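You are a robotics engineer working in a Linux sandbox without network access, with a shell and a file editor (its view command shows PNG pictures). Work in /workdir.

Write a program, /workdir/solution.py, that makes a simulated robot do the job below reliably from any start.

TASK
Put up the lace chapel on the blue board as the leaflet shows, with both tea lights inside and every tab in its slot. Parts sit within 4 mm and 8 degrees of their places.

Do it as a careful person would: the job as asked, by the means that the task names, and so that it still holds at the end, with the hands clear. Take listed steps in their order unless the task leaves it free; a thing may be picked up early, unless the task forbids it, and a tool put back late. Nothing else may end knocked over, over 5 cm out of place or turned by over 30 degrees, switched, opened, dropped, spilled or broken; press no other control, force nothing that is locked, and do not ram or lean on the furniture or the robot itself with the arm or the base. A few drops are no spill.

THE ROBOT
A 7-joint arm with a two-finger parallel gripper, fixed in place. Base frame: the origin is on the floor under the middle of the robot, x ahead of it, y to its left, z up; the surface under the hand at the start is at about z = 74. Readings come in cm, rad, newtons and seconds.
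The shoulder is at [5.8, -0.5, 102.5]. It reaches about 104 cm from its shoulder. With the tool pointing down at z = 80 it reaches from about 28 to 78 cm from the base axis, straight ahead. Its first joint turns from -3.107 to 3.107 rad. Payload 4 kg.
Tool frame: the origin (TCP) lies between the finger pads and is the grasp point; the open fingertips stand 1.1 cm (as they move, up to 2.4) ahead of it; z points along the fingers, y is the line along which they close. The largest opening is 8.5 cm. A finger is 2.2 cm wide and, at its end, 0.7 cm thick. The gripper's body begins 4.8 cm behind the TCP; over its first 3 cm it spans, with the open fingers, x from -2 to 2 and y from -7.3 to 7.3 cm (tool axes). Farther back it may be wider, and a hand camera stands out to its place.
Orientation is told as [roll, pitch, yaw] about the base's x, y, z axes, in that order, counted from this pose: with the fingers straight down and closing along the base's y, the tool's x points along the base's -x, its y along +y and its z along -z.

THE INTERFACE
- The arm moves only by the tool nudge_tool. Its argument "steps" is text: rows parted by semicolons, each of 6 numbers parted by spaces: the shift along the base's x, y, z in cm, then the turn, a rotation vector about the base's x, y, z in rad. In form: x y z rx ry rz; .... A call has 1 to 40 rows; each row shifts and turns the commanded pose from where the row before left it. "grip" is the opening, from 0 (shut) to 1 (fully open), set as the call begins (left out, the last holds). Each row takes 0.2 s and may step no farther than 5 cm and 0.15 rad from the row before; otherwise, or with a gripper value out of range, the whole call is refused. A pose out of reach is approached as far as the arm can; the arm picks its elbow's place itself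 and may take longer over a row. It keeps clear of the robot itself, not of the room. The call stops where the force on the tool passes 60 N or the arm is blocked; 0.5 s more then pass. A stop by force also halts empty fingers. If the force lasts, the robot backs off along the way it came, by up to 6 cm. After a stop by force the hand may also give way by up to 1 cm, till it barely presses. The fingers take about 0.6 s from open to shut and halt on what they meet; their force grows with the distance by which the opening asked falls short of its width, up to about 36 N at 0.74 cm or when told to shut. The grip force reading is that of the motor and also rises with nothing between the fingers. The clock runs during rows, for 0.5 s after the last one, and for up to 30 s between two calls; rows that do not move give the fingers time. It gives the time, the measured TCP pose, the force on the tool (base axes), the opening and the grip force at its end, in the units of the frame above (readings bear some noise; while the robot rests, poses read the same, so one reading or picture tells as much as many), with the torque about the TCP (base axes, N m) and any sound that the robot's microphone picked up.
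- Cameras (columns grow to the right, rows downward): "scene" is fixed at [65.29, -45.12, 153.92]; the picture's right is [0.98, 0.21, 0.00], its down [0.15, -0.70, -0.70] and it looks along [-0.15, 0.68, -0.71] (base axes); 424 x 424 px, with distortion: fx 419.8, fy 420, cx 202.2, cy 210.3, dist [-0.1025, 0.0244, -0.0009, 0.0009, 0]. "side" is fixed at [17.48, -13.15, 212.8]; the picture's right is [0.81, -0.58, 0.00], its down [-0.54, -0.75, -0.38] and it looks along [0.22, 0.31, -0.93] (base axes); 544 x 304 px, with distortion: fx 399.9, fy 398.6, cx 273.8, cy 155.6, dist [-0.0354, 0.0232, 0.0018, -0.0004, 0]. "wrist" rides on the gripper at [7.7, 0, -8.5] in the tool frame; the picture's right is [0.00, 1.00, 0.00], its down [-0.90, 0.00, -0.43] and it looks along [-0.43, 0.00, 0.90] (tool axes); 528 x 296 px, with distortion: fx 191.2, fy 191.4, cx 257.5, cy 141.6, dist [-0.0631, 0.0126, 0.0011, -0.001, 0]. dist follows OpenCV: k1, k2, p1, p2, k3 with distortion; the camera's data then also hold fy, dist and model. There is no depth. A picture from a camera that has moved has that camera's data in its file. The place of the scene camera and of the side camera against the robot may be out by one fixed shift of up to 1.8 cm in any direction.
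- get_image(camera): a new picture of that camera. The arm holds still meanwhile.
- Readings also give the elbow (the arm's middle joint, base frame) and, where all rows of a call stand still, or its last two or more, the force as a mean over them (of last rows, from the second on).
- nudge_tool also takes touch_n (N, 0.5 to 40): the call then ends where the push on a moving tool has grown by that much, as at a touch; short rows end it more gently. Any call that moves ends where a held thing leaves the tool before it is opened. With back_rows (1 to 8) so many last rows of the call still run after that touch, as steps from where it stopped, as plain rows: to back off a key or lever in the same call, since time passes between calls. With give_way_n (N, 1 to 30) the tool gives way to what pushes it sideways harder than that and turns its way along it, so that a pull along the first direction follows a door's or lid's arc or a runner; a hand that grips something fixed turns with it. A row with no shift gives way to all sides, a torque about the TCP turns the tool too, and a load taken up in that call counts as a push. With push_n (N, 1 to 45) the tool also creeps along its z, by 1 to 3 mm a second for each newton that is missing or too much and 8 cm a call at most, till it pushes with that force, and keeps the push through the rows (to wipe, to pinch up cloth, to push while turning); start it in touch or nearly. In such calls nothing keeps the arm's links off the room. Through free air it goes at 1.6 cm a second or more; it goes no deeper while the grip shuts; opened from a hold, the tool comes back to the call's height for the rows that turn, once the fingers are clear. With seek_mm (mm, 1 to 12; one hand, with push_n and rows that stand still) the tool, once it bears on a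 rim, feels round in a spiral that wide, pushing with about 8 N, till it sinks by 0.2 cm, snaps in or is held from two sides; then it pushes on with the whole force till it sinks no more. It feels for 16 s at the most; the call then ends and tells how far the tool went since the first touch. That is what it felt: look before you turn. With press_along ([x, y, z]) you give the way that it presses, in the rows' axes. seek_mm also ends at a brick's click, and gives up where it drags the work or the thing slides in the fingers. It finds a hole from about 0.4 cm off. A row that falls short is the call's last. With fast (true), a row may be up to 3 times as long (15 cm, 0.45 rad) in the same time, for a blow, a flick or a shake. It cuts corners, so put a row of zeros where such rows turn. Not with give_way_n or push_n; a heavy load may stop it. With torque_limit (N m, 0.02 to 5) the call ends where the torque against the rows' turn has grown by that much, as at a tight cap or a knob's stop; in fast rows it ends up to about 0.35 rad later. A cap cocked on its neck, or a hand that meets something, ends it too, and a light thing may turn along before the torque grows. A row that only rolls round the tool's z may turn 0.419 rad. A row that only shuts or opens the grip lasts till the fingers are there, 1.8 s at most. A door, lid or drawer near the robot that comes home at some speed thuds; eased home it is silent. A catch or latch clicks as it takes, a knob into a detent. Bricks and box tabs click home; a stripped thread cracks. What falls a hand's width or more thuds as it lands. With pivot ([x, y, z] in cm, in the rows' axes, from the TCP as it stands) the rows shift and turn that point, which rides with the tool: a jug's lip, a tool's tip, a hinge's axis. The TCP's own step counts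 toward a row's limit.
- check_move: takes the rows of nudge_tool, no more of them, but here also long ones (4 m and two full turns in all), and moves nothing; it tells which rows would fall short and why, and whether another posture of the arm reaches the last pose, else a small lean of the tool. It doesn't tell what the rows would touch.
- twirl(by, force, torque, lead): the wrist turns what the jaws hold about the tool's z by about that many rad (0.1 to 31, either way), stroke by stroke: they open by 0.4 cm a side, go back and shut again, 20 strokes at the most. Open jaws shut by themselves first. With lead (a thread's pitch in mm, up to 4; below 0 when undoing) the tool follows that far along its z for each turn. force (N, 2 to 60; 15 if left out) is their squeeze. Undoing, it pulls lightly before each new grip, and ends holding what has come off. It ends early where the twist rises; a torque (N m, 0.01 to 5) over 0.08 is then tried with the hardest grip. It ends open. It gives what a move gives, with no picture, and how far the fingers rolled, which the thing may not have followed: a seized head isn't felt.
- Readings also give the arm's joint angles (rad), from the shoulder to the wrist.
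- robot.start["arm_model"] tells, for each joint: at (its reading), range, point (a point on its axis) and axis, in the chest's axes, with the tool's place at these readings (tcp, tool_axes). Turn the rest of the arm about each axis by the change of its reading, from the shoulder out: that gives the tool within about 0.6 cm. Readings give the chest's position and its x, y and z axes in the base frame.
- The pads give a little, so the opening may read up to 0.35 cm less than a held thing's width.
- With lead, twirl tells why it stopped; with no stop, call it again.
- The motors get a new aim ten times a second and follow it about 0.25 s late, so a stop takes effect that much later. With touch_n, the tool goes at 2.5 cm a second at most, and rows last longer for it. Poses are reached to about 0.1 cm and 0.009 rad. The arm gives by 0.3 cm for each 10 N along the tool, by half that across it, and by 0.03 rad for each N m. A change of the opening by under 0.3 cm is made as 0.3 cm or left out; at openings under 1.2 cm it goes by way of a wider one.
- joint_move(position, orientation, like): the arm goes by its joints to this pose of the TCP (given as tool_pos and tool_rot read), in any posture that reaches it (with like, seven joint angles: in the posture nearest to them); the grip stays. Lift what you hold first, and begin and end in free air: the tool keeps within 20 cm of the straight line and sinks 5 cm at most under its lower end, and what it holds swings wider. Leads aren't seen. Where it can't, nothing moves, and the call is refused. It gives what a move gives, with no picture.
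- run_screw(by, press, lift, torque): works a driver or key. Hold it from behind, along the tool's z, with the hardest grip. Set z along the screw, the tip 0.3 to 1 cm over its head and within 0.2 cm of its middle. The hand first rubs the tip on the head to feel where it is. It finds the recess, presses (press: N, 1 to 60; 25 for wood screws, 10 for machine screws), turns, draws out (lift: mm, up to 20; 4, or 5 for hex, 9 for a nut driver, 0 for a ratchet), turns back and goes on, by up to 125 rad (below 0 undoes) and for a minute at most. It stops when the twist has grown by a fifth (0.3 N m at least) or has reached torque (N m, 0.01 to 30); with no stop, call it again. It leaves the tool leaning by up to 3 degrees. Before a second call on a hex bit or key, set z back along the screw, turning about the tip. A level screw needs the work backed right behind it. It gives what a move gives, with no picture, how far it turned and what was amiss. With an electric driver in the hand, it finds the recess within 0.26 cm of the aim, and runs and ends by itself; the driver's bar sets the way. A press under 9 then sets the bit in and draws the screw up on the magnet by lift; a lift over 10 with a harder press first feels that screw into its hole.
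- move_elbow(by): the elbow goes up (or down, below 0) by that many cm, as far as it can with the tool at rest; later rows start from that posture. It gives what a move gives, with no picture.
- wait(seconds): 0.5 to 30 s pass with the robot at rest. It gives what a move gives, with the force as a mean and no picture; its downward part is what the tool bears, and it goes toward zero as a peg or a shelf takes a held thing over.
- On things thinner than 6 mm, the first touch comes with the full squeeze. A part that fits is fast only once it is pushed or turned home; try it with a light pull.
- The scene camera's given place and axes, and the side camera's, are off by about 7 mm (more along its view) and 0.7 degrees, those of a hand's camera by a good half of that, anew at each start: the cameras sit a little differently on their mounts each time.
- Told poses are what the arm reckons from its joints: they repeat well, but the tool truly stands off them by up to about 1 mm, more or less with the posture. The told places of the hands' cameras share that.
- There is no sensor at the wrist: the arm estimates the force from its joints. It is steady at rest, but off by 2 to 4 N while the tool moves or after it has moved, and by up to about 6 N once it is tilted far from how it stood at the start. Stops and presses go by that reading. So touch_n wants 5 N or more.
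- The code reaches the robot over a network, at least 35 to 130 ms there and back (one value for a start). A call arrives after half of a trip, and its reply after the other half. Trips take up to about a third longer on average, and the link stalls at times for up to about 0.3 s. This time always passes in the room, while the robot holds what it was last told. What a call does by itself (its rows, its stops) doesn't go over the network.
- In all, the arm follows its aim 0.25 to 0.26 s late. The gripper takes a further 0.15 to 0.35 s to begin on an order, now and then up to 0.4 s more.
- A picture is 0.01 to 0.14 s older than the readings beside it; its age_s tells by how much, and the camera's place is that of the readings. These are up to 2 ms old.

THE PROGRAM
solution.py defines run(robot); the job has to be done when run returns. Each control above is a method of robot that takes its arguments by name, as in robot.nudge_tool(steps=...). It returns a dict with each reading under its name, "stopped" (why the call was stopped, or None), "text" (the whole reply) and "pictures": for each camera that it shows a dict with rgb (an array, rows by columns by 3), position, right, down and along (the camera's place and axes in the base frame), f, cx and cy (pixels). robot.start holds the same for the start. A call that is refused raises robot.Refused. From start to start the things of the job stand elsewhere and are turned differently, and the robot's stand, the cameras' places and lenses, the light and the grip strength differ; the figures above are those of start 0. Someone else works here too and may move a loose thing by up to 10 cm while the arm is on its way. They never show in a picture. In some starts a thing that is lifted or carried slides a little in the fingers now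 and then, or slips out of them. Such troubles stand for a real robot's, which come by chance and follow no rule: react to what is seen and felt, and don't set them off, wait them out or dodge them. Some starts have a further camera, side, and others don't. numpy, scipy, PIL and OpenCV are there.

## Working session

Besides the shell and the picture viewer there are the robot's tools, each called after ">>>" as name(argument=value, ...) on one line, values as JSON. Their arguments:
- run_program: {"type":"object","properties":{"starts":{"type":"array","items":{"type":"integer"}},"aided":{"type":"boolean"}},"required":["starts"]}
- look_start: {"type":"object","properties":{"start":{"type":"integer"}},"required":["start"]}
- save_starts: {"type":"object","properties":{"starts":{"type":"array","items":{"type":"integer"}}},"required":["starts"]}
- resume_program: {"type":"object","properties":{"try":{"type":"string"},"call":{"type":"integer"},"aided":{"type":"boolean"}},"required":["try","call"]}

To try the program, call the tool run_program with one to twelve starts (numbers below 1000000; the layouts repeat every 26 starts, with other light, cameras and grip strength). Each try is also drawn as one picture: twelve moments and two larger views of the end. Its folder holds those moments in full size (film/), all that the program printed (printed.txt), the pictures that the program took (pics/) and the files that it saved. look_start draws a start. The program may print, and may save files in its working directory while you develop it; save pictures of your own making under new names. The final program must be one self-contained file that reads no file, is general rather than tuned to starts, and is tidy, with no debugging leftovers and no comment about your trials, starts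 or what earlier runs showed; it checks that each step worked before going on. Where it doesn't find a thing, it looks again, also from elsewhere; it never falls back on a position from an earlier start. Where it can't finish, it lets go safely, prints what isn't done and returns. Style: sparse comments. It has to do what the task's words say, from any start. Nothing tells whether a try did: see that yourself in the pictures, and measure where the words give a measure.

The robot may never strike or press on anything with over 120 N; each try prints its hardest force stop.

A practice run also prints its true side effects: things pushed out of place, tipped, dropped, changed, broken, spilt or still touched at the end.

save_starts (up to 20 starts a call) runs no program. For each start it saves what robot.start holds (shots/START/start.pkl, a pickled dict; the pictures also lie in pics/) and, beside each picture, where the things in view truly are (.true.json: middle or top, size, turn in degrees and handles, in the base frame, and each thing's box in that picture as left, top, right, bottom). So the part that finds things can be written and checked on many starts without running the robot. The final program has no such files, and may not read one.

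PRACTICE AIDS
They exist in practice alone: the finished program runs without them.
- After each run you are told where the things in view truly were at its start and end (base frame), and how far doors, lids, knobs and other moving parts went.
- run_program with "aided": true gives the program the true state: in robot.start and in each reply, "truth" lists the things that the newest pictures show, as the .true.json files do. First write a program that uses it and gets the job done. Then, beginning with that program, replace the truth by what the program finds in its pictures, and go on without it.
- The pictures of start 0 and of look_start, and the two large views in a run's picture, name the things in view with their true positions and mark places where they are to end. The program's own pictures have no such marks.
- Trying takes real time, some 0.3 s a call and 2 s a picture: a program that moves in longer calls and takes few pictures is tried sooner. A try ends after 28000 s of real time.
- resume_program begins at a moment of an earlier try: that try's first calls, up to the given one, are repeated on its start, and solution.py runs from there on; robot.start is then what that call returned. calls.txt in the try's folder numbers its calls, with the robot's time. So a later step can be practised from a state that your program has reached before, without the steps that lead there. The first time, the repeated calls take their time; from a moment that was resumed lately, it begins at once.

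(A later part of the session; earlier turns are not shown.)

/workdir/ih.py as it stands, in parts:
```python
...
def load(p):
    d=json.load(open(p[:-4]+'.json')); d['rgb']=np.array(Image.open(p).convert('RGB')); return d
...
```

>>> run_program(starts=[616,617,618,619,620,621,622,623,624,625,626,627])

```text
start 616: the program ran to its end; ended at 956 s after 721 calls; force stops 0; side effects: none; picture: runs/057_start616/film.png
truly, at the start (base frame, cm): blue slotted board middle [52.7, 30.1, 75.1], turned -40.0 degrees; lace fence middle [28.8, 39.0, 76.8], turned -44.0 degrees; lace fence middle [31.4, 41.7, 76.8], turned -44.0 degrees; lace fence middle [34.1, 44.4, 76.8], turned -44.0 degrees; lace fence middle [36.7, 47.1, 76.8], turned -44.0 degrees; tall lace wall middle [39.5, 49.9, 81.1], turned -44.0 degrees; tall lace wall middle [42.1, 52.7, 81.1], turned -44.0 degrees; tall lace wall middle [44.8, 55.4, 81.1], turned -44.0 degrees; tall lace wall middle [47.4, 58.1, 81.1], turned -44.0 degrees; lace fir middle [70.1, 3.8, 79.2], turned -37.0 degrees; lace fir middle [72.4, 6.8, 79.2], turned -37.0 degrees; lace fir middle [74.6, 9.9, 79.2], turned -37.0 degrees; long lace wall middle [76.9, 12.9, 77.9], turned -37.0 degrees; long lace wall middle [79.2, 16.0, 77.9], turned -37.0 degrees; lace gable middle [81.5, 19.0, 79.9], turned -37.0 degrees; lace gable middle [83.8, 22.1, 79.9], turned -37.0 degrees
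truly, at the end (base frame, cm): blue slotted board middle [52.7, 30.2, 75.1], turned -40.0 degrees; lace fence middle [44.4, 29.1, 76.8], turned 140.0 degrees; lace fence middle [39.5, 33.1, 76.8], turned -40.0 degrees; lace fence middle [53.0, 21.9, 76.8], turned 140.0 degrees; lace fence middle [57.9, 17.8, 76.8], turned 140.0 degrees; tall lace wall middle [51.4, 35.0, 81.1], turned -130.0 degrees; tall lace wall middle [47.3, 38.4, 81.1], turned -130.0 degrees; tall lace wall middle [51.0, 38.8, 81.1], turned 140.0 degrees; tall lace wall middle [47.6, 34.6, 81.1], turned -40.0 degrees; lace fir middle [66.5, 25.9, 79.2], turned -40.0 degrees; lace fir middle [62.6, 21.3, 79.2], turned -40.0 degrees; lace fir middle [45.3, 42.2, 79.2], turned -40.0 degrees; long lace wall middle [55.2, 27.1, 77.9], turned -40.0 degrees; long lace wall middle [59.8, 32.6, 77.9], turned -40.0 degrees; lace gable middle [53.3, 33.4, 79.9], turned 50.0 degrees; lace gable middle [61.7, 26.4, 79.9], turned 50.0 degrees
The chapel is up.

start 617: the program ran to its end; ended at 1032 s after 667 calls; force stops 0; side effects: none; picture: runs/057_start617/film.png
truly, at the start (base frame, cm): blue slotted board middle [59.0, 30.8, 75.1], turned -23.0 degrees; lace fence middle [27.3, 32.5, 76.8], turned -44.0 degrees; lace fence middle [29.9, 35.2, 76.8], turned -44.0 degrees; lace fence middle [32.5, 38.0, 76.8], turned -44.0 degrees; lace fence middle [35.2, 40.7, 76.8], turned -44.0 degrees; tall lace wall middle [37.9, 43.6, 81.1], turned -44.0 degrees; tall lace wall middle [40.5, 46.3, 81.1], turned -44.0 degrees; tall lace wall middle [43.2, 49.0, 81.1], turned -44.0 degrees; tall lace wall middle [45.8, 51.8, 81.1], turned -44.0 degrees; lace fir middle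 [64.7, -1.0, 79.2], turned -49.0 degrees; lace fir middle [67.6, 1.5, 79.2], turned -49.0 degrees; lace fir middle [70.5, 4.0, 79.2], turned -49.0 degrees; long lace wall middle [73.4, 6.5, 77.9], turned -49.0 degrees; long lace wall middle [76.3, 9.0, 77.9], turned -49.0 degrees; lace gable middle [79.1, 11.4, 79.9], turned -49.0 degrees; lace gable middle [82.0, 13.9, 79.9], turned -49.0 degrees
truly, at the end (base frame, cm): blue slotted board middle [59.0, 30.8, 75.1], turned -23.0 degrees; lace fence middle [27.3, 32.5, 76.8], turned -44.0 degrees; lace fence middle [29.9, 35.2, 76.8], turned -44.0 degrees; lace fence middle [32.6, 38.0, 76.8], turned -44.0 degrees; lace fence middle [35.2, 40.7, 76.8], turned -44.0 degrees; tall lace wall middle [51.4, 37.1, 81.1], turned -113.0 degrees; tall lace wall middle [52.8, 33.6, 81.1], turned 156.0 degrees; tall lace wall middle [56.3, 35.0, 81.1], turned -113.0 degrees; tall lace wall middle [54.9, 38.5, 81.1], turned 157.0 degrees; lace fir middle [64.8, -1.0, 79.2], turned -49.0 degrees; lace fir middle [67.7, 1.5, 79.2], turned -49.0 degrees; lace fir middle [70.5, 4.0, 79.2], turned -49.0 degrees; long lace wall middle [62.2, 28.5, 77.9], turned -23.0 degrees; long lace wall middle [65.1, 35.1, 77.9], turned -23.0 degrees; lace gable middle [68.7, 29.6, 79.9], turned 67.0 degrees; lace gable middle [58.6, 34.0, 79.9], turned 67.0 degrees
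Stopped: a pose was out of reach
Not in place: 1 x roof, 4 x fence, 3 x fir

start 618: the program ran to its end; ended at 1636 s after 940 calls; force stops 0; side effects: none; picture: runs/057_start618/film.png
truly, at the start (base frame, cm): blue slotted board middle [50.1, 26.0, 75.1], turned 43.0 degrees; lace fence middle [27.7, 27.3, 76.8], turned -40.0 degrees; lace fence middle [30.1, 30.2, 76.8], turned -40.0 degrees; lace fence middle [32.6, 33.1, 76.8], turned -40.0 degrees; lace fence middle [35.0, 36.0, 76.8], turned -40.0 degrees; tall lace wall middle [37.6, 39.0, 81.1], turned -40.0 degrees; tall lace wall middle [40.0, 41.9, 81.1], turned -40.0 degrees; tall lace wall middle [42.5, 44.8, 81.1], turned -40.0 degrees; tall lace wall middle [44.9, 47.7, 81.1], turned -40.0 degrees; lace fir middle [56.1, -5.2, 79.2], turned -52.0 degrees; lace fir middle [59.0, -2.9, 79.2], turned -52.0 degrees; lace fir middle [62.0, -0.5, 79.2], turned -52.0 degrees; long lace wall middle [65.0, 1.8, 77.9], turned -52.0 degrees; long lace wall middle [68.0, 4.2, 77.9], turned -52.0 degrees; lace gable middle [71.0, 6.5, 79.9], turned -52.0 degrees; lace gable middle [74.0, 8.9, 79.9], turned -52.0 degrees
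truly, at the end (base frame, cm): blue slotted board middle [50.1, 26.0, 75.1], turned 44.0 degrees; lace fence middle [63.1, 29.8, 76.8], turned 44.0 degrees; lace fence middle [50.3, 17.6, 76.8], turned -136.0 degrees; lace fence middle [45.6, 13.2, 76.8], turned 44.0 degrees; lace fence middle [58.4, 25.3, 76.8], turned -136.0 degrees; tall lace wall middle [45.1, 25.2, 81.1], turned 134.0 degrees; tall lace wall middle [45.0, 21.4, 81.1], turned -136.0 degrees; tall lace wall middle [41.2, 21.5, 81.1], turned 134.0 degrees; tall lace wall middle [41.3, 25.2, 81.1], turned -136.0 degrees; lace fir middle [60.1, 34.8, 79.2], turned 44.0 degrees; lace fir middle [56.0, 39.2, 79.2], turned 44.0 degrees; lace fir middle [37.3, 20.0, 79.2], turned -136.0 degrees; long lace wall middle [53.5, 28.1, 77.9], turned 44.0 degrees; long lace wall middle [48.5, 33.3, 77.9], turned 44.0 degrees; lace gable middle [46.9, 26.9, 79.9], turned -46.0 degrees; lace gable middle [54.9, 34.5, 79.9], turned -46.0 degrees
The chapel is up.

start 619: the program ran to its end; ended at 1021 s after 714 calls; force stops 0; side effects: none; picture: runs/057_start619/film.png
truly, at the start (base frame, cm): blue slotted board middle [55.1, 20.6, 75.1], turned -120.0 degrees; lace fence middle [27.0, 32.7, 76.8], turned -53.0 degrees; lace fence middle [30.1, 35.0, 76.8], turned -53.0 degrees; lace fence middle [33.1, 37.3, 76.8], turned -53.0 degrees; lace fence middle [36.1, 39.6, 76.8], turned -53.0 degrees; tall lace wall middle [39.3, 42.0, 81.1], turned -53.0 degrees; tall lace wall middle [42.3, 44.3, 81.1], turned -53.0 degrees; tall lace wall middle [45.3, 46.6, 81.1], turned -53.0 degrees; tall lace wall middle [48.3, 48.9, 81.1], turned -53.0 degrees; lace fir middle [61.0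, -10.0, 79.2], turned -35.0 degrees; lace fir middle [63.2, -6.9, 79.2], turned -35.0 degrees; lace fir middle [65.3, -3.7, 79.2], turned -35.0 degrees; long lace wall middle [67.5, -0.6, 77.9], turned -35.0 degrees; long lace wall middle [69.7, 2.5, 77.9], turned -35.0 degrees; lace gable middle [71.8, 5.6, 79.9], turned -35.0 degrees; lace gable middle [74.0, 8.8, 79.9], turned -35.0 degrees
truly, at the end (base frame, cm): blue slotted board middle [55.1, 20.6, 75.1], turned -120.0 degrees; lace fence middle [55.9, 34.1, 76.8], turned -120.0 degrees; lace fence middle [52.6, 28.5, 76.8], turned 60.0 degrees; lace fence middle [43.7, 13.4, 76.8], turned -120.0 degrees; lace fence middle [47.0, 18.9, 76.8], turned -120.0 degrees; tall lace wall middle [59.6, 22.8, 81.1], turned 150.0 degrees; tall lace wall middle [58.6, 26.4, 81.1], turned -120.0 degrees; tall lace wall middle [62.3, 27.4, 81.1], turned 150.0 degrees; tall lace wall middle [63.3, 23.7, 81.1], turned -120.0 degrees; lace fir middle [53.1, 6.2, 79.2], turned 60.0 degrees; lace fir middle [47.9, 9.3, 79.2], turned 60.0 degrees; lace fir middle [65.8, 29.9, 79.2], turned 60.0 degrees; long lace wall middle [52.5, 17.6, 77.9], turned 60.0 degrees; long lace wall middle [58.7, 14.0, 77.9], turned 60.0 degrees; lace gable middle [58.4, 20.6, 79.9], turned -30.0 degrees; lace gable middle [52.9, 11.1, 79.9], turned -30.0 degrees
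The chapel is up.

start 620: the program ran to its end; ended at 1103 s after 749 calls; force stops 0; side effects: none; picture: runs/057_start620/film.png
truly, at the start (base frame, cm): blue slotted board middle [47.7, -15.0, 75.1], turned -80.0 degrees; lace fence middle [31.9, 9.0, 76.8], turned -90.0 degrees; lace fence middle [35.7, 9.0, 76.8], turned -90.0 degrees; lace fence middle [39.5, 9.0, 76.8], turned -90.0 degrees; lace fence middle [43.3, 9.0, 76.8], turned -90.0 degrees; tall lace wall middle [47.2, 9.0, 81.1], turned -90.0 degrees; tall lace wall middle [51.0, 9.0, 81.1], turned -90.0 degrees; tall lace wall middle [54.8, 9.0, 81.1], turned -90.0 degrees; tall lace wall middle [58.6, 9.0, 81.1], turned -90.0 degrees; lace fir middle [35.9, -42.9, 79.2], turned -92.0 degrees; lace fir middle [39.7, -43.0, 79.2], turned -92.0 degrees; lace fir middle [43.5, -43.1, 79.2], turned -92.0 degrees; long lace wall middle [47.3, -43.3, 77.9], turned -92.0 degrees; long lace wall middle [51.1, -43.4, 77.9], turned -92.0 degrees; lace gable middle [54.9, -43.5, 79.9], turned -92.0 degrees; lace gable middle [58.7, -43.7, 79.9], turned -92.0 degrees
truly, at the end (base frame, cm): blue slotted board middle [47.4, -14.9, 75.1], turned -80.0 degrees; lace fence middle [42.3, -21.5, 76.8], turned 100.0 degrees; lace fence middle [39.2, -4.2, 76.8], turned -80.0 degrees; lace fence middle [40.3, -10.5, 76.8], turned 100.0 degrees; lace fence middle [43.5, -27.8, 76.8], turned 101.0 degrees; tall lace wall middle [49.4, -10.4, 81.1], turned -170.0 degrees; tall lace wall middle [46.3, -8.2, 81.1], turned 101.0 degrees; tall lace wall middle [48.4, -5.2, 81.1], turned -170.0 degrees; tall lace wall middle [51.6, -7.2, 81.1], turned 100.0 degrees; lace fir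 middle [55.2, -27.1, 79.2], turned -80.0 degrees; lace fir middle [49.3, -28.2, 79.2], turned -80.0 degrees; lace fir middle [49.4, -0.9, 79.2], turned 100.0 degrees; long lace wall middle [47.3, -18.9, 77.9], turned -80.0 degrees; long lace wall middle [54.4, -17.6, 77.9], turned -80.0 degrees; lace gable middle [51.9, -23.6, 79.9], turned 10.0 degrees; lace gable middle [49.9, -12.8, 79.9], turned 10.0 degrees
The chapel is up.

start 621: the program ran to its end; ended at 921 s after 733 calls; force stops 0; side effects: none; picture: runs/057_start621/film.png
truly, at the start (base frame, cm): blue slotted board middle [45.0, 36.4, 75.1], turned -154.0 degrees; lace fence middle [19.7, 39.5, 76.8], turned -45.0 degrees; lace fence middle [22.4, 42.2, 76.8], turned -45.0 degrees; lace fence middle [25.1, 44.9, 76.8], turned -45.0 degrees; lace fence middle [27.8, 47.6, 76.8], turned -45.0 degrees; tall lace wall middle [30.6, 50.4, 81.1], turned -45.0 degrees; tall lace wall middle [33.3, 53.1, 81.1], turned -45.0 degrees; tall lace wall middle [35.9, 55.7, 81.1], turned -45.0 degrees; tall lace wall middle [38.6, 58.4, 81.1], turned -45.0 degrees; lace fir middle [56.4, 7.2, 79.2], turned -44.0 degrees; lace fir middle [59.1, 9.9, 79.2], turned -44.0 degrees; lace fir middle [61.8, 12.6, 79.2], turned -44.0 degrees; long lace wall middle [64.4, 15.3, 77.9], turned -44.0 degrees; long lace wall middle [67.1, 18.0, 77.9], turned -44.0 degrees; lace gable middle [69.7, 20.7, 79.9], turned -44.0 degrees; lace gable middle [72.4, 23.4, 79.9], turned -44.0 degrees
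truly, at the end (base frame, cm): blue slotted board middle [45.0, 36.4, 75.1], turned -155.0 degrees; lace fence middle [37.3, 39.6, 76.8], turned -154.0 degrees; lace fence middle [47.4, 44.3, 76.8], turned 25.0 degrees; lace fence middle [53.2, 47.1, 76.8], turned -155.0 degrees; lace fence middle [31.5, 36.8, 76.8], turned -155.0 degrees; tall lace wall middle [50.0, 35.6, 81.1], turned -65.0 degrees; tall lace wall middle [51.2, 39.1, 81.1], turned -155.0 degrees; tall lace wall middle [54.7, 38.0, 81.2], turned -65.0 degrees; tall lace wall middle [53.6, 34.4, 81.1], turned -155.0 degrees; lace fir middle [59.1, 38.1, 79.2], turned 25.0 degrees; lace fir middle [35.3, 25.7, 79.2], turned 26.0 degrees; lace fir middle [32.7, 31.1, 79.2], turned 26.0 degrees; long lace wall middle [41.1, 35.4, 77.9], turned 26.0 degrees; long lace wall middle [44.2, 28.9, 77.9], turned 25.0 degrees; lace gable middle [47.7, 34.5, 79.9], turned 116.0 degrees; lace gable middle [37.8, 29.8, 79.9], turned -65.0 degrees
The chapel is up.

start 622: the program ran to its end; ended at 892 s after 647 calls; force stops 0; side effects: none; picture: runs/057_start622/film.png
truly, at the start (base frame, cm): blue slotted board middle [46.0, -10.3, 75.1], turned -6.0 degrees; lace fence middle [28.1, 10.5, 76.8], turned -95.0 degrees; lace fence middle [31.9, 10.2, 76.8], turned -95.0 degrees; lace fence middle [35.7, 9.9, 76.8], turned -95.0 degrees; lace fence middle [39.5, 9.6, 76.8], turned -95.0 degrees; tall lace wall middle [43.4, 9.3, 81.1], turned -95.0 degrees; tall lace wall middle [47.2, 9.0, 81.1], turned -95.0 degrees; tall lace wall middle [51.0, 8.7, 81.1], turned -95.0 degrees; tall lace wall middle [54.8, 8.4, 81.1], turned -95.0 degrees; lace fir middle [42.2,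 -36.1, 79.2], turned -98.0 degrees; lace fir middle [46.0, -36.7, 79.2], turned -98.0 degrees; lace fir middle [49.7, -37.2, 79.2], turned -98.0 degrees; long lace wall middle [53.5, -37.7, 77.9], turned -98.0 degrees; long lace wall middle [57.3, -38.2, 77.9], turned -98.0 degrees; lace gable middle [61.0, -38.8, 79.9], turned -98.0 degrees; lace gable middle [64.8, -39.3, 79.9], turned -98.0 degrees
truly, at the end (base frame, cm): blue slotted board middle [45.9, -10.1, 75.1], turned -6.0 degrees; lace fence middle [39.7, -15.6, 76.8], turned 174.0 degrees; lace fence middle [50.8, -16.8, 76.8], turned 174.0 degrees; lace fence middle [33.3, -15.0, 76.8], turned 174.0 degrees; lace fence middle [57.2, -17.5, 76.8], turned 174.0 degrees; tall lace wall middle [42.1, -6.9, 81.2], turned 84.0 degrees; tall lace wall middle [39.1, -9.2, 81.1], turned 174.0 degrees; tall lace wall middle [36.8, -6.2, 81.1], turned 84.0 degrees; tall lace wall middle [39.8, -4.0, 81.1], turned 174.0 degrees; lace fir middle [33.1, -4.2, 79.2], turned 174.0 degrees; lace fir middle [46.0, -36.6, 79.2], turned -98.0 degrees; lace fir middle [49.7, -37.2, 79.2], turned -98.0 degrees; long lace wall middle [49.8, -11.3, 77.9], turned -6.0 degrees; long lace wall middle [50.5, -4.1, 77.9], turned -6.0 degrees; lace gable middle [55.6, -8.2, 79.9], turned -96.0 degrees; lace gable middle [44.6, -7.1, 79.9], turned 84.0 degrees
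Stopped: a pose was out of reach
Not in place: 2 x fir

start 623: the program ran to its end; ended at 935 s after 681 calls; force stops 0; side effects: none; picture: runs/057_start623/film.png
truly, at the start (base frame, cm): blue slotted board middle [60.0, 23.2, 75.1], turned -125.0 degrees; lace fence middle [35.1, 29.7, 76.8], turned -45.0 degrees; lace fence middle [37.8, 32.4, 76.8], turned -45.0 degrees; lace fence middle [40.5, 35.0, 76.8], turned -45.0 degrees; lace fence middle [43.2, 37.7, 76.8], turned -45.0 degrees; tall lace wall middle [46.0, 40.5, 81.1], turned -45.0 degrees; tall lace wall middle [48.7, 43.2, 81.1], turned -45.0 degrees; tall lace wall middle [51.4, 45.8, 81.1], turned -45.0 degrees; tall lace wall middle [54.1, 48.5, 81.1], turned -45.0 degrees; lace fir middle [67.2, -6.2, 79.2], turned -44.0 degrees; lace fir middle [69.8, -3.4, 79.2], turned -44.0 degrees; lace fir middle [72.5, -0.7, 79.2], turned -44.0 degrees; long lace wall middle [75.1, 2.0, 77.9], turned -44.0 degrees; long lace wall middle [77.7, 4.8, 77.9], turned -44.0 degrees; lace gable middle [80.4, 7.5, 79.9], turned -44.0 degrees; lace gable middle [83.0, 10.3, 79.9], turned -44.0 degrees
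truly, at the end (base frame, cm): blue slotted board middle [60.0, 23.1, 75.1], turned -125.0 degrees; lace fence middle [58.1, 31.2, 76.8], turned 55.0 degrees; lace fence middle [61.8, 36.5, 76.8], turned -125.0 degrees; lace fence middle [48.1, 16.8, 76.8], turned -125.0 degrees; lace fence middle [51.7, 22.1, 76.8], turned -125.0 degrees; tall lace wall middle [68.4, 25.6, 81.1], turned -125.0 degrees; tall lace wall middle [64.7, 25.0, 81.1], turned 145.0 degrees; tall lace wall middle [64.0, 28.7, 81.1], turned -125.0 degrees; tall lace wall middle [67.7, 29.3, 81.1], turned 145.0 degrees; lace fir middle [71.4, 31.6, 79.2], turned -125.0 degrees; lace fir middle [56.9, 8.9, 79.2], turned 55.0 degrees; lace fir middle [52.0, 12.4, 79.2], turned 55.0 degrees; long lace wall middle [63.0, 16.2, 77.9], turned 55.0 degrees; long lace wall middle [57.1, 20.4, 77.9], turned 55.0 degrees; lace gable middle [63.2, 22.8, 79.9], turned -35.0 degrees; lace gable middle [57.0, 13.8, 79.9], turned 145.0 degrees
The chapel is up.

start 624: the program ran to its end; ended at 956 s after 690 calls; force stops 0; side effects: none; picture: runs/057_start624/film.png
truly, at the start (base frame, cm): blue slotted board middle [55.3, 22.1, 75.1], turned -136.0 degrees; lace fence middle [28.5, 31.1, 76.8], turned -41.0 degrees; lace fence middle [31.0, 34.0, 76.8], turned -41.0 degrees; lace fence middle [33.4, 36.9, 76.8], turned -41.0 degrees; lace fence middle [35.9, 39.7, 76.8], turned -41.0 degrees; tall lace wall middle [38.5, 42.7, 81.1], turned -41.0 degrees; tall lace wall middle [41.0, 45.5, 81.1], turned -41.0 degrees; tall lace wall middle [43.5, 48.4, 81.1], turned -41.0 degrees; tall lace wall middle [46.0, 51.3, 81.1], turned -41.0 degrees; lace fir middle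 [69.6, -2.6, 79.2], turned -20.0 degrees; lace fir middle [70.9, 1.0, 79.2], turned -20.0 degrees; lace fir middle [72.2, 4.5, 79.2], turned -20.0 degrees; long lace wall middle [73.5, 8.1, 77.9], turned -20.0 degrees; long lace wall middle [74.7, 11.7, 77.9], turned -20.0 degrees; lace gable middle [76.0, 15.3, 79.9], turned -20.0 degrees; lace gable middle [77.3, 18.9, 79.9], turned -20.0 degrees
truly, at the end (base frame, cm): blue slotted board middle [55.4, 22.2, 75.1], turned -136.0 degrees; lace fence middle [59.7, 35.0, 76.8], turned -136.0 degrees; lace fence middle [42.4, 18.3, 76.8], turned -136.0 degrees; lace fence middle [47.0, 22.8, 76.8], turned -136.0 degrees; lace fence middle [55.1, 30.6, 76.8], turned -136.0 degrees; tall lace wall middle [64.1, 26.8, 81.1], turned 134.0 degrees; tall lace wall middle [60.2, 23.0, 81.1], turned 134.0 degrees; tall lace wall middle [60.3, 26.9, 81.1], turned -136.0 degrees; tall lace wall middle [64.0, 23.0, 81.1], turned -136.0 degrees; lace fir middle [49.5, 8.9, 79.2], turned 44.0 degrees; lace fir middle [68.1, 28.3, 79.2], turned 44.0 degrees; lace fir middle [45.4, 13.3, 79.2], turned 44.0 degrees; long lace wall middle [57.0, 14.9, 77.9], turned 44.0 degrees; long lace wall middle [52.0, 20.1, 77.9], turned 44.0 degrees; lace gable middle [50.5, 13.7, 79.9], turned -46.0 degrees; lace gable middle [58.4, 21.3, 79.9], turned -46.0 degrees
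The chapel is up.

start 625: the program ran to its end; ended at 915 s after 657 calls; force stops 0; side effects: none; picture: runs/057_start625/film.png
truly, at the start (base frame, cm): blue slotted board middle [48.0, -20.2, 75.1], turned -105.0 degrees; lace fence middle [35.5, 3.4, 76.8], turned -90.0 degrees; lace fence middle [39.3, 3.4, 76.8], turned -90.0 degrees; lace fence middle [43.1, 3.4, 76.8], turned -90.0 degrees; lace fence middle [46.9, 3.4, 76.8], turned -90.0 degrees; tall lace wall middle [50.8, 3.4, 81.1], turned -90.0 degrees; tall lace wall middle [54.6, 3.5, 81.1], turned -90.0 degrees; tall lace wall middle [58.4, 3.5, 81.1], turned -90.0 degrees; tall lace wall middle [62.2, 3.5, 81.1], turned -90.0 degrees; lace fir middle [28.3, -48.5, 79.2], turned -87.0 degrees; lace fir middle [32.1, -48.2, 79.2], turned -87.0 degrees; lace fir middle [35.8, -48.0, 79.2], turned -87.0 degrees; long lace wall middle [39.6, -47.8, 77.9], turned -87.0 degrees; long lace wall middle [43.4, -47.6, 77.9], turned -87.0 degrees; lace gable middle [47.2, -47.4, 79.9], turned -87.0 degrees; lace gable middle [51.0, -47.2, 79.9], turned -87.0 degrees
truly, at the end (base frame, cm): blue slotted board middle [48.0, -20.2, 75.1], turned -105.0 degrees; lace fence middle [45.0, -7.0, 76.8], turned -104.0 degrees; lace fence middle [43.4, -13.3, 76.8], turned 76.0 degrees; lace fence middle [40.6, -24.1, 76.8], turned 75.0 degrees; lace fence middle [39.0, -30.3, 76.8], turned 75.0 degrees; tall lace wall middle [51.8, -17.0, 81.1], turned 165.0 degrees; tall lace wall middle [49.8, -13.7, 81.1], turned 75.0 degrees; tall lace wall middle [53.1, -11.7, 81.1], turned 165.0 degrees; tall lace wall middle [55.0, -15.1, 81.1], turned 75.0 degrees; lace fir middle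 [49.9, -34.6, 79.2], turned -104.0 degrees; lace fir middle [44.2, -33.0, 79.2], turned -104.0 degrees; lace fir middle [55.7, -8.4, 79.2], turned 75.0 degrees; long lace wall middle [46.3, -23.8, 77.9], turned -105.0 degrees; long lace wall middle [53.2, -25.6, 77.9], turned -104.0 degrees; lace gable middle [48.3, -30.0, 79.9], turned -14.0 degrees; lace gable middle [51.1, -19.3, 79.9], turned -15.0 degrees
The chapel is up.

start 626: the program ran to its end; ended at 950 s after 692 calls; force stops 0; side effects: none; picture: runs/057_start626/film.png
truly, at the start (base frame, cm): blue slotted board middle [61.3, 10.5, 75.1], turned -123.0 degrees; lace fence middle [30.3, 21.8, 76.8], turned -45.0 degrees; lace fence middle [33.0, 24.5, 76.8], turned -45.0 degrees; lace fence middle [35.7, 27.2, 76.8], turned -45.0 degrees; lace fence middle [38.4, 29.9, 76.8], turned -45.0 degrees; tall lace wall middle [41.2, 32.7, 81.1], turned -45.0 degrees; tall lace wall middle [43.9, 35.4, 81.1], turned -45.0 degrees; tall lace wall middle [46.5, 38.1, 81.1], turned -45.0 degrees; tall lace wall middle [49.2, 40.7, 81.1], turned -45.0 degrees; lace fir middle [65.6, -16.3, 79.2], turned -50.0 degrees; lace fir middle [68.5, -13.8, 79.2], turned -50.0 degrees; lace fir middle [71.4, -11.4, 79.2], turned -50.0 degrees; long lace wall middle [74.3, -8.9, 77.9], turned -50.0 degrees; long lace wall middle [77.2, -6.5, 77.9], turned -50.0 degrees; lace gable middle [80.1, -4.0, 79.9], turned -50.0 degrees; lace gable middle [83.0, -1.6, 79.9], turned -50.0 degrees
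truly, at the end (base frame, cm): blue slotted board middle [61.4, 10.5, 75.1], turned -123.0 degrees; lace fence middle [62.6, 23.9, 76.8], turned 57.0 degrees; lace fence middle [59.2, 18.6, 76.8], turned -123.0 degrees; lace fence middle [53.1, 9.1, 76.8], turned 57.0 degrees; lace fence middle [49.7, 3.7, 76.8], turned 57.0 degrees; tall lace wall middle [65.9, 12.5, 81.1], turned -33.0 degrees; tall lace wall middle [65.1, 16.2, 81.1], turned 58.0 degrees; tall lace wall middle [68.8, 17.0, 81.1], turned -32.0 degrees; tall lace wall middle [69.6, 13.3, 81.1], turned 57.0 degrees; lace fir middle [58.8, -3.7, 79.2], turned 57.0 degrees; lace fir middle [53.7, -0.5, 79.2], turned 58.0 degrees; lace fir middle [72.4, 19.4, 79.2], turned 57.0 degrees; long lace wall middle [58.6, 7.7, 77.9], turned 57.0 degrees; long lace wall middle [64.6, 3.8, 77.9], turned 57.0 degrees; lace gable middle [58.7, 1.1, 79.9], turned -33.0 degrees; lace gable middle [64.6, 10.4, 79.9], turned -33.0 degrees
The chapel is up.

start 627: the program ran to its end; ended at 865 s after 632 calls; force stops 0; side effects: none; picture: runs/057_start627/film.png
truly, at the start (base frame, cm): blue slotted board middle [49.2, 28.7, 75.1], turned -65.0 degrees; lace fence middle [24.2, 39.3, 76.8], turned -45.0 degrees; lace fence middle [26.9, 42.0, 76.8], turned -45.0 degrees; lace fence middle [29.6, 44.7, 76.8], turned -45.0 degrees; lace fence middle [32.3, 47.4, 76.8], turned -45.0 degrees; tall lace wall middle [35.1, 50.1, 81.1], turned -45.0 degrees; tall lace wall middle [37.8, 52.8, 81.1], turned -45.0 degrees; tall lace wall middle [40.5, 55.5, 81.1], turned -45.0 degrees; tall lace wall middle [43.2, 58.2, 81.1], turned -45.0 degrees; lace fir middle [61.8, 4.4, 79.2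], turned -48.0 degrees; lace fir middle [64.6, 7.0, 79.2], turned -48.0 degrees; lace fir middle [67.4, 9.5, 79.2], turned -48.0 degrees; long lace wall middle [70.2, 12.1, 77.9], turned -48.0 degrees; long lace wall middle [73.0, 14.7, 77.9], turned -48.0 degrees; lace gable middle [75.9, 17.2, 79.9], turned -48.0 degrees; lace gable middle [78.7, 19.8, 79.9], turned -48.0 degrees
truly, at the end (base frame, cm): blue slotted board middle [49.2, 28.6, 75.1], turned -65.0 degrees; lace fence middle [41.2, 31.1, 76.8], turned 114.0 degrees; lace fence middle [38.5, 37.0, 76.8], turned -65.0 degrees; lace fence middle [45.9, 21.0, 76.8], turned -65.0 degrees; lace fence middle [48.6, 15.1, 76.8], turned 115.0 degrees; tall lace wall middle [50.0, 33.5, 81.1], turned -156.0 degrees; tall lace wall middle [46.5, 34.8, 81.1], turned -65.0 degrees; tall lace wall middle [47.8, 38.4, 81.1], turned -155.0 degrees; tall lace wall middle [51.3, 37.0, 81.1], turned -65.0 degrees; lace fir middle [47.7, 42.7, 79.2], turned 115.0 degrees; lace fir middle [54.3, 16.2, 79.2], turned -65.0 degrees; lace fir middle [59.8, 18.8, 79.2], turned -65.0 degrees; long lace wall middle [50.1, 24.7, 77.9], turned 115.0 degrees; long lace wall middle [56.6, 27.7, 77.9], turned 115.0 degrees; lace gable middle [55.6, 21.2, 79.9], turned 25.0 degrees; lace gable middle [51.0, 31.2, 79.9], turned 25.0 degrees
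The chapel is up.
```

```bash
cd /workdir && cat src/30_arm.py; tail -45 runs/057_start622/calls.txt | tr '\n' ';' | cut -c1-2500; echo; tail -70 runs/057_start617/calls.txt | tr '\n' ';' | cut -c1-3000; python3 -c "
import pickle
c=pickle.load(open('runs/057_start622/calls.pkl','rb')) if __import__('os').path.exists('runs/057_start622/calls.pkl') else None
print(type(c), len(c) if c else None); print(str(c[-3])[:600] if isinstance(c,list) else (c.keys() if c else None))"; ls runs/057_start622
```

```text
# ---------------------------------------------------------------- moving

class Arm:
    def __init__(self, robot):
        self.robot, self.mount, self.least_opening = robot, np.eye(4), 0
        self.take(robot.start)
        self.aim = self.pose

    def take(self, reply):
        self.pose = shift(reply['tool_pos']) @ turn(Rotation.from_euler('xyz', reply['tool_rot']).as_rotvec()) @ DOWN
        self.force, self.opening = np.array(reply['force'], float), reply['grip_width']
        self.angles = np.array(reply['joint angles'])

    def look(self):
        return View(self.robot.get_image(camera='wrist')['pictures']['wrist'], self.opening, self.mount)

    def unwind(self, T):
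        """Goes to a pose by the joints, so that the elbow ends up."""
        orientation = Rotation.from_matrix((T @ DOWN)[:3, :3]).as_euler('xyz')
        self.take(self.robot.joint_move(position=T[:3, 3].tolist(), orientation=orientation.tolist(),
                                        like=np.insert(joints(T)[0], 2, 0).tolist()))
        self.aim = self.pose

    def lift_elbow(self):
        if abs(self.angles[2]) > 0.5:
            self.take(self.robot.move_elbow(by=30))
            self.aim = self.pose

    def follow(self, path, pace=4.5, opening=None, touch=None, free=True):
        """Moves through the poses, by at most `pace` a row; tells whether a touch ended the move."""
        rows = []
        for A, B in zip([self.aim] + path, path):
            step = gap(A, B)
            count = max(1, int(np.ceil(max(norm(step[:3]) / pace, norm(step[3:]) / 0.14))))
            rows += [step / count] * count
        options = {} if opening is None else {'grip': opening / 8.5}
        if touch:
            options['touch_n'] = touch
        for chunk in np.array_split(rows, (len(rows) + 39) // 40):
            steps = '; '.join(' '.join(f'{v:.5f}' for v in row) for row in chunk)
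            reply = self.robot.nudge_tool(steps=steps, **options)
            self.take(reply)
            self.aim, reason = reduce(moved, chunk, self.aim), reply['stopped']
            if 'out of reach' in reply['text'] and away(self.aim, self.pose) > (2.5 if free and not touch else 0.3):
                reason = reason or 'a pose was out of reach'
            if self.least_opening and self.opening < self.least_opening:
                reason = 'the part left the tool'
            if reason:
                self.aim = self.pose
                if 'left the tool' in reason and not self.least_opening:
                    return self.follow(path, pace, opening, touch, free)
                if 'as was asked' in reason:
                    return True
                raise (Dropped if 'left the tool' in reason else Trouble)(reason.split(';')[0])
        error = gap(path[-1], self.pose)
        self.aim = moved(path[-1], error * (0 if not free else 1 if norm(error[:3]) > 0.5 else 0.2))
        return False

    def grip(self, opening):
        self.follow([self.aim] * 3, opening=opening, free=False)

    def steer(self, goal, point):
        """The aim that brings a point of the tool over its place at `goal`, allowing for the arm's present error."""
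        error = carry(self.aim, point) - carry(self.pose, point)
        return shift(np.clip(error, -0.12, 0.12) * [0.8, 0.8, 0]) @ goal

    def press(self, goal, point, beyond=0.35):
        """Sinks in small steps till something bears the tool; gives the height that is left over the goal."""
        rest, height = self.force[2], self.aim[2, 3] - goal[2, 3]
        while height > -beyond:
            height -= 0.2
            self.follow([self.steer(raised(goal, height), point)], free=False)
            lag, push = self.pose[2, 3] - self.aim[2, 3], self.force[2] - rest
            trace('   h %.2f lag %.2f push %.1f err' % (height, lag, push), np.round(carry(self.pose, point) - carry(goal, point), 2)[:2])
            if push > 8 or (push > 3 and lag > 0.2) or lag > 0.35:
                break
        return self.pose[2, 3] - goal[2, 3]
602 822.8 s nudge_tool;603 824.4 s nudge_tool;604 826.4 s nudge_tool;605 830.7 s nudge_tool;606 832.2 s move_elbow;607 832.3 s get_image;608 833.5 s nudge_tool;609 833.6 s get_image;610 834.4 s nudge_tool;611 836.9 s nudge_tool;612 838.5 s nudge_tool;613 840.1 s nudge_tool;614 840.2 s get_image;615 847.9 s nudge_tool;616 848.0 s get_image;617 853.9 s nudge_tool;618 854.0 s get_image;619 854.9 s nudge_tool;620 857.9 s nudge_tool;621 858.7 s nudge_tool;622 859.5 s nudge_tool;623 860.3 s nudge_tool;624 861.1 s nudge_tool;625 861.9 s nudge_tool;626 862.7 s nudge_tool;627 863.5 s nudge_tool;628 864.4 s nudge_tool;629 865.3 s nudge_tool;630 866.1 s nudge_tool;631 866.9 s nudge_tool;632 868.5 s nudge_tool;633 870.5 s nudge_tool;634 876.1 s nudge_tool;635 877.5 s nudge_tool;636 878.9 s nudge_tool;637 880.3 s nudge_tool;638 881.6 s nudge_tool;639 882.9 s nudge_tool;640 884.2 s nudge_tool;641 885.6 s nudge_tool;642 886.9 s nudge_tool;643 888.2 s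 nudge_tool;644 889.6 s nudge_tool;645 890.9 s nudge_tool;646 892.1 s nudge_tool;

597 889.6 s nudge_tool;598 891.6 s nudge_tool;599 896.9 s nudge_tool;600 897.0 s get_image;601 901.1 s nudge_tool;602 901.2 s get_image;603 904.6 s nudge_tool;604 904.7 s get_image;605 907.5 s nudge_tool;606 907.5 s get_image;607 910.2 s nudge_tool;608 910.2 s get_image;609 914.0 s nudge_tool;610 914.1 s get_image;611 917.6 s nudge_tool;612 919.3 s move_elbow;613 919.3 s get_image;614 923.7 s nudge_tool;615 923.8 s get_image;616 933.1 s nudge_tool;617 933.2 s get_image;618 934.8 s nudge_tool;619 934.9 s get_image;620 935.7 s nudge_tool;621 938.2 s nudge_tool;622 943.3 s nudge_tool;623 943.4 s get_image;624 947.6 s nudge_tool;625 947.7 s get_image;626 951.1 s nudge_tool;627 951.2 s get_image;628 953.8 s nudge_tool;629 953.9 s get_image;630 957.2 s nudge_tool;631 957.3 s get_image;632 961.1 s nudge_tool;633 961.2 s get_image;634 964.9 s nudge_tool;635 965.0 s get_image;636 969.6 s nudge_tool;637 969.6 s get_image;638 978.6 s nudge_tool;639 978.7 s get_image;640 980.5 s nudge_tool;641 980.6 s get_image;642 981.4 s nudge_tool;643 983.1 s nudge_tool;644 988.2 s nudge_tool;645 988.3 s get_image;646 992.3 s nudge_tool;647 992.4 s get_image;648 996.0 s nudge_tool;649 996.0 s get_image;650 998.6 s nudge_tool;651 998.7 s get_image;652 1002.1 s nudge_tool;653 1002.2 s get_image;654 1005.9 s nudge_tool;655 1006.0 s get_image;656 1009.0 s nudge_tool;657 1009.0 s get_image;658 1013.5 s nudge_tool;659 1013.5 s get_image;660 1022.7 s nudge_tool;661 1022.8 s get_image;662 1024.6 s nudge_tool;663 1024.7 s get_image;664 1025.7 s nudge_tool;665 1028.0 s nudge_tool;666 1031.5 s nudge_tool;
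<class 'NoneType'> None
None
calls.txt
film
film.png
pics
printed.txt
solution.py
```

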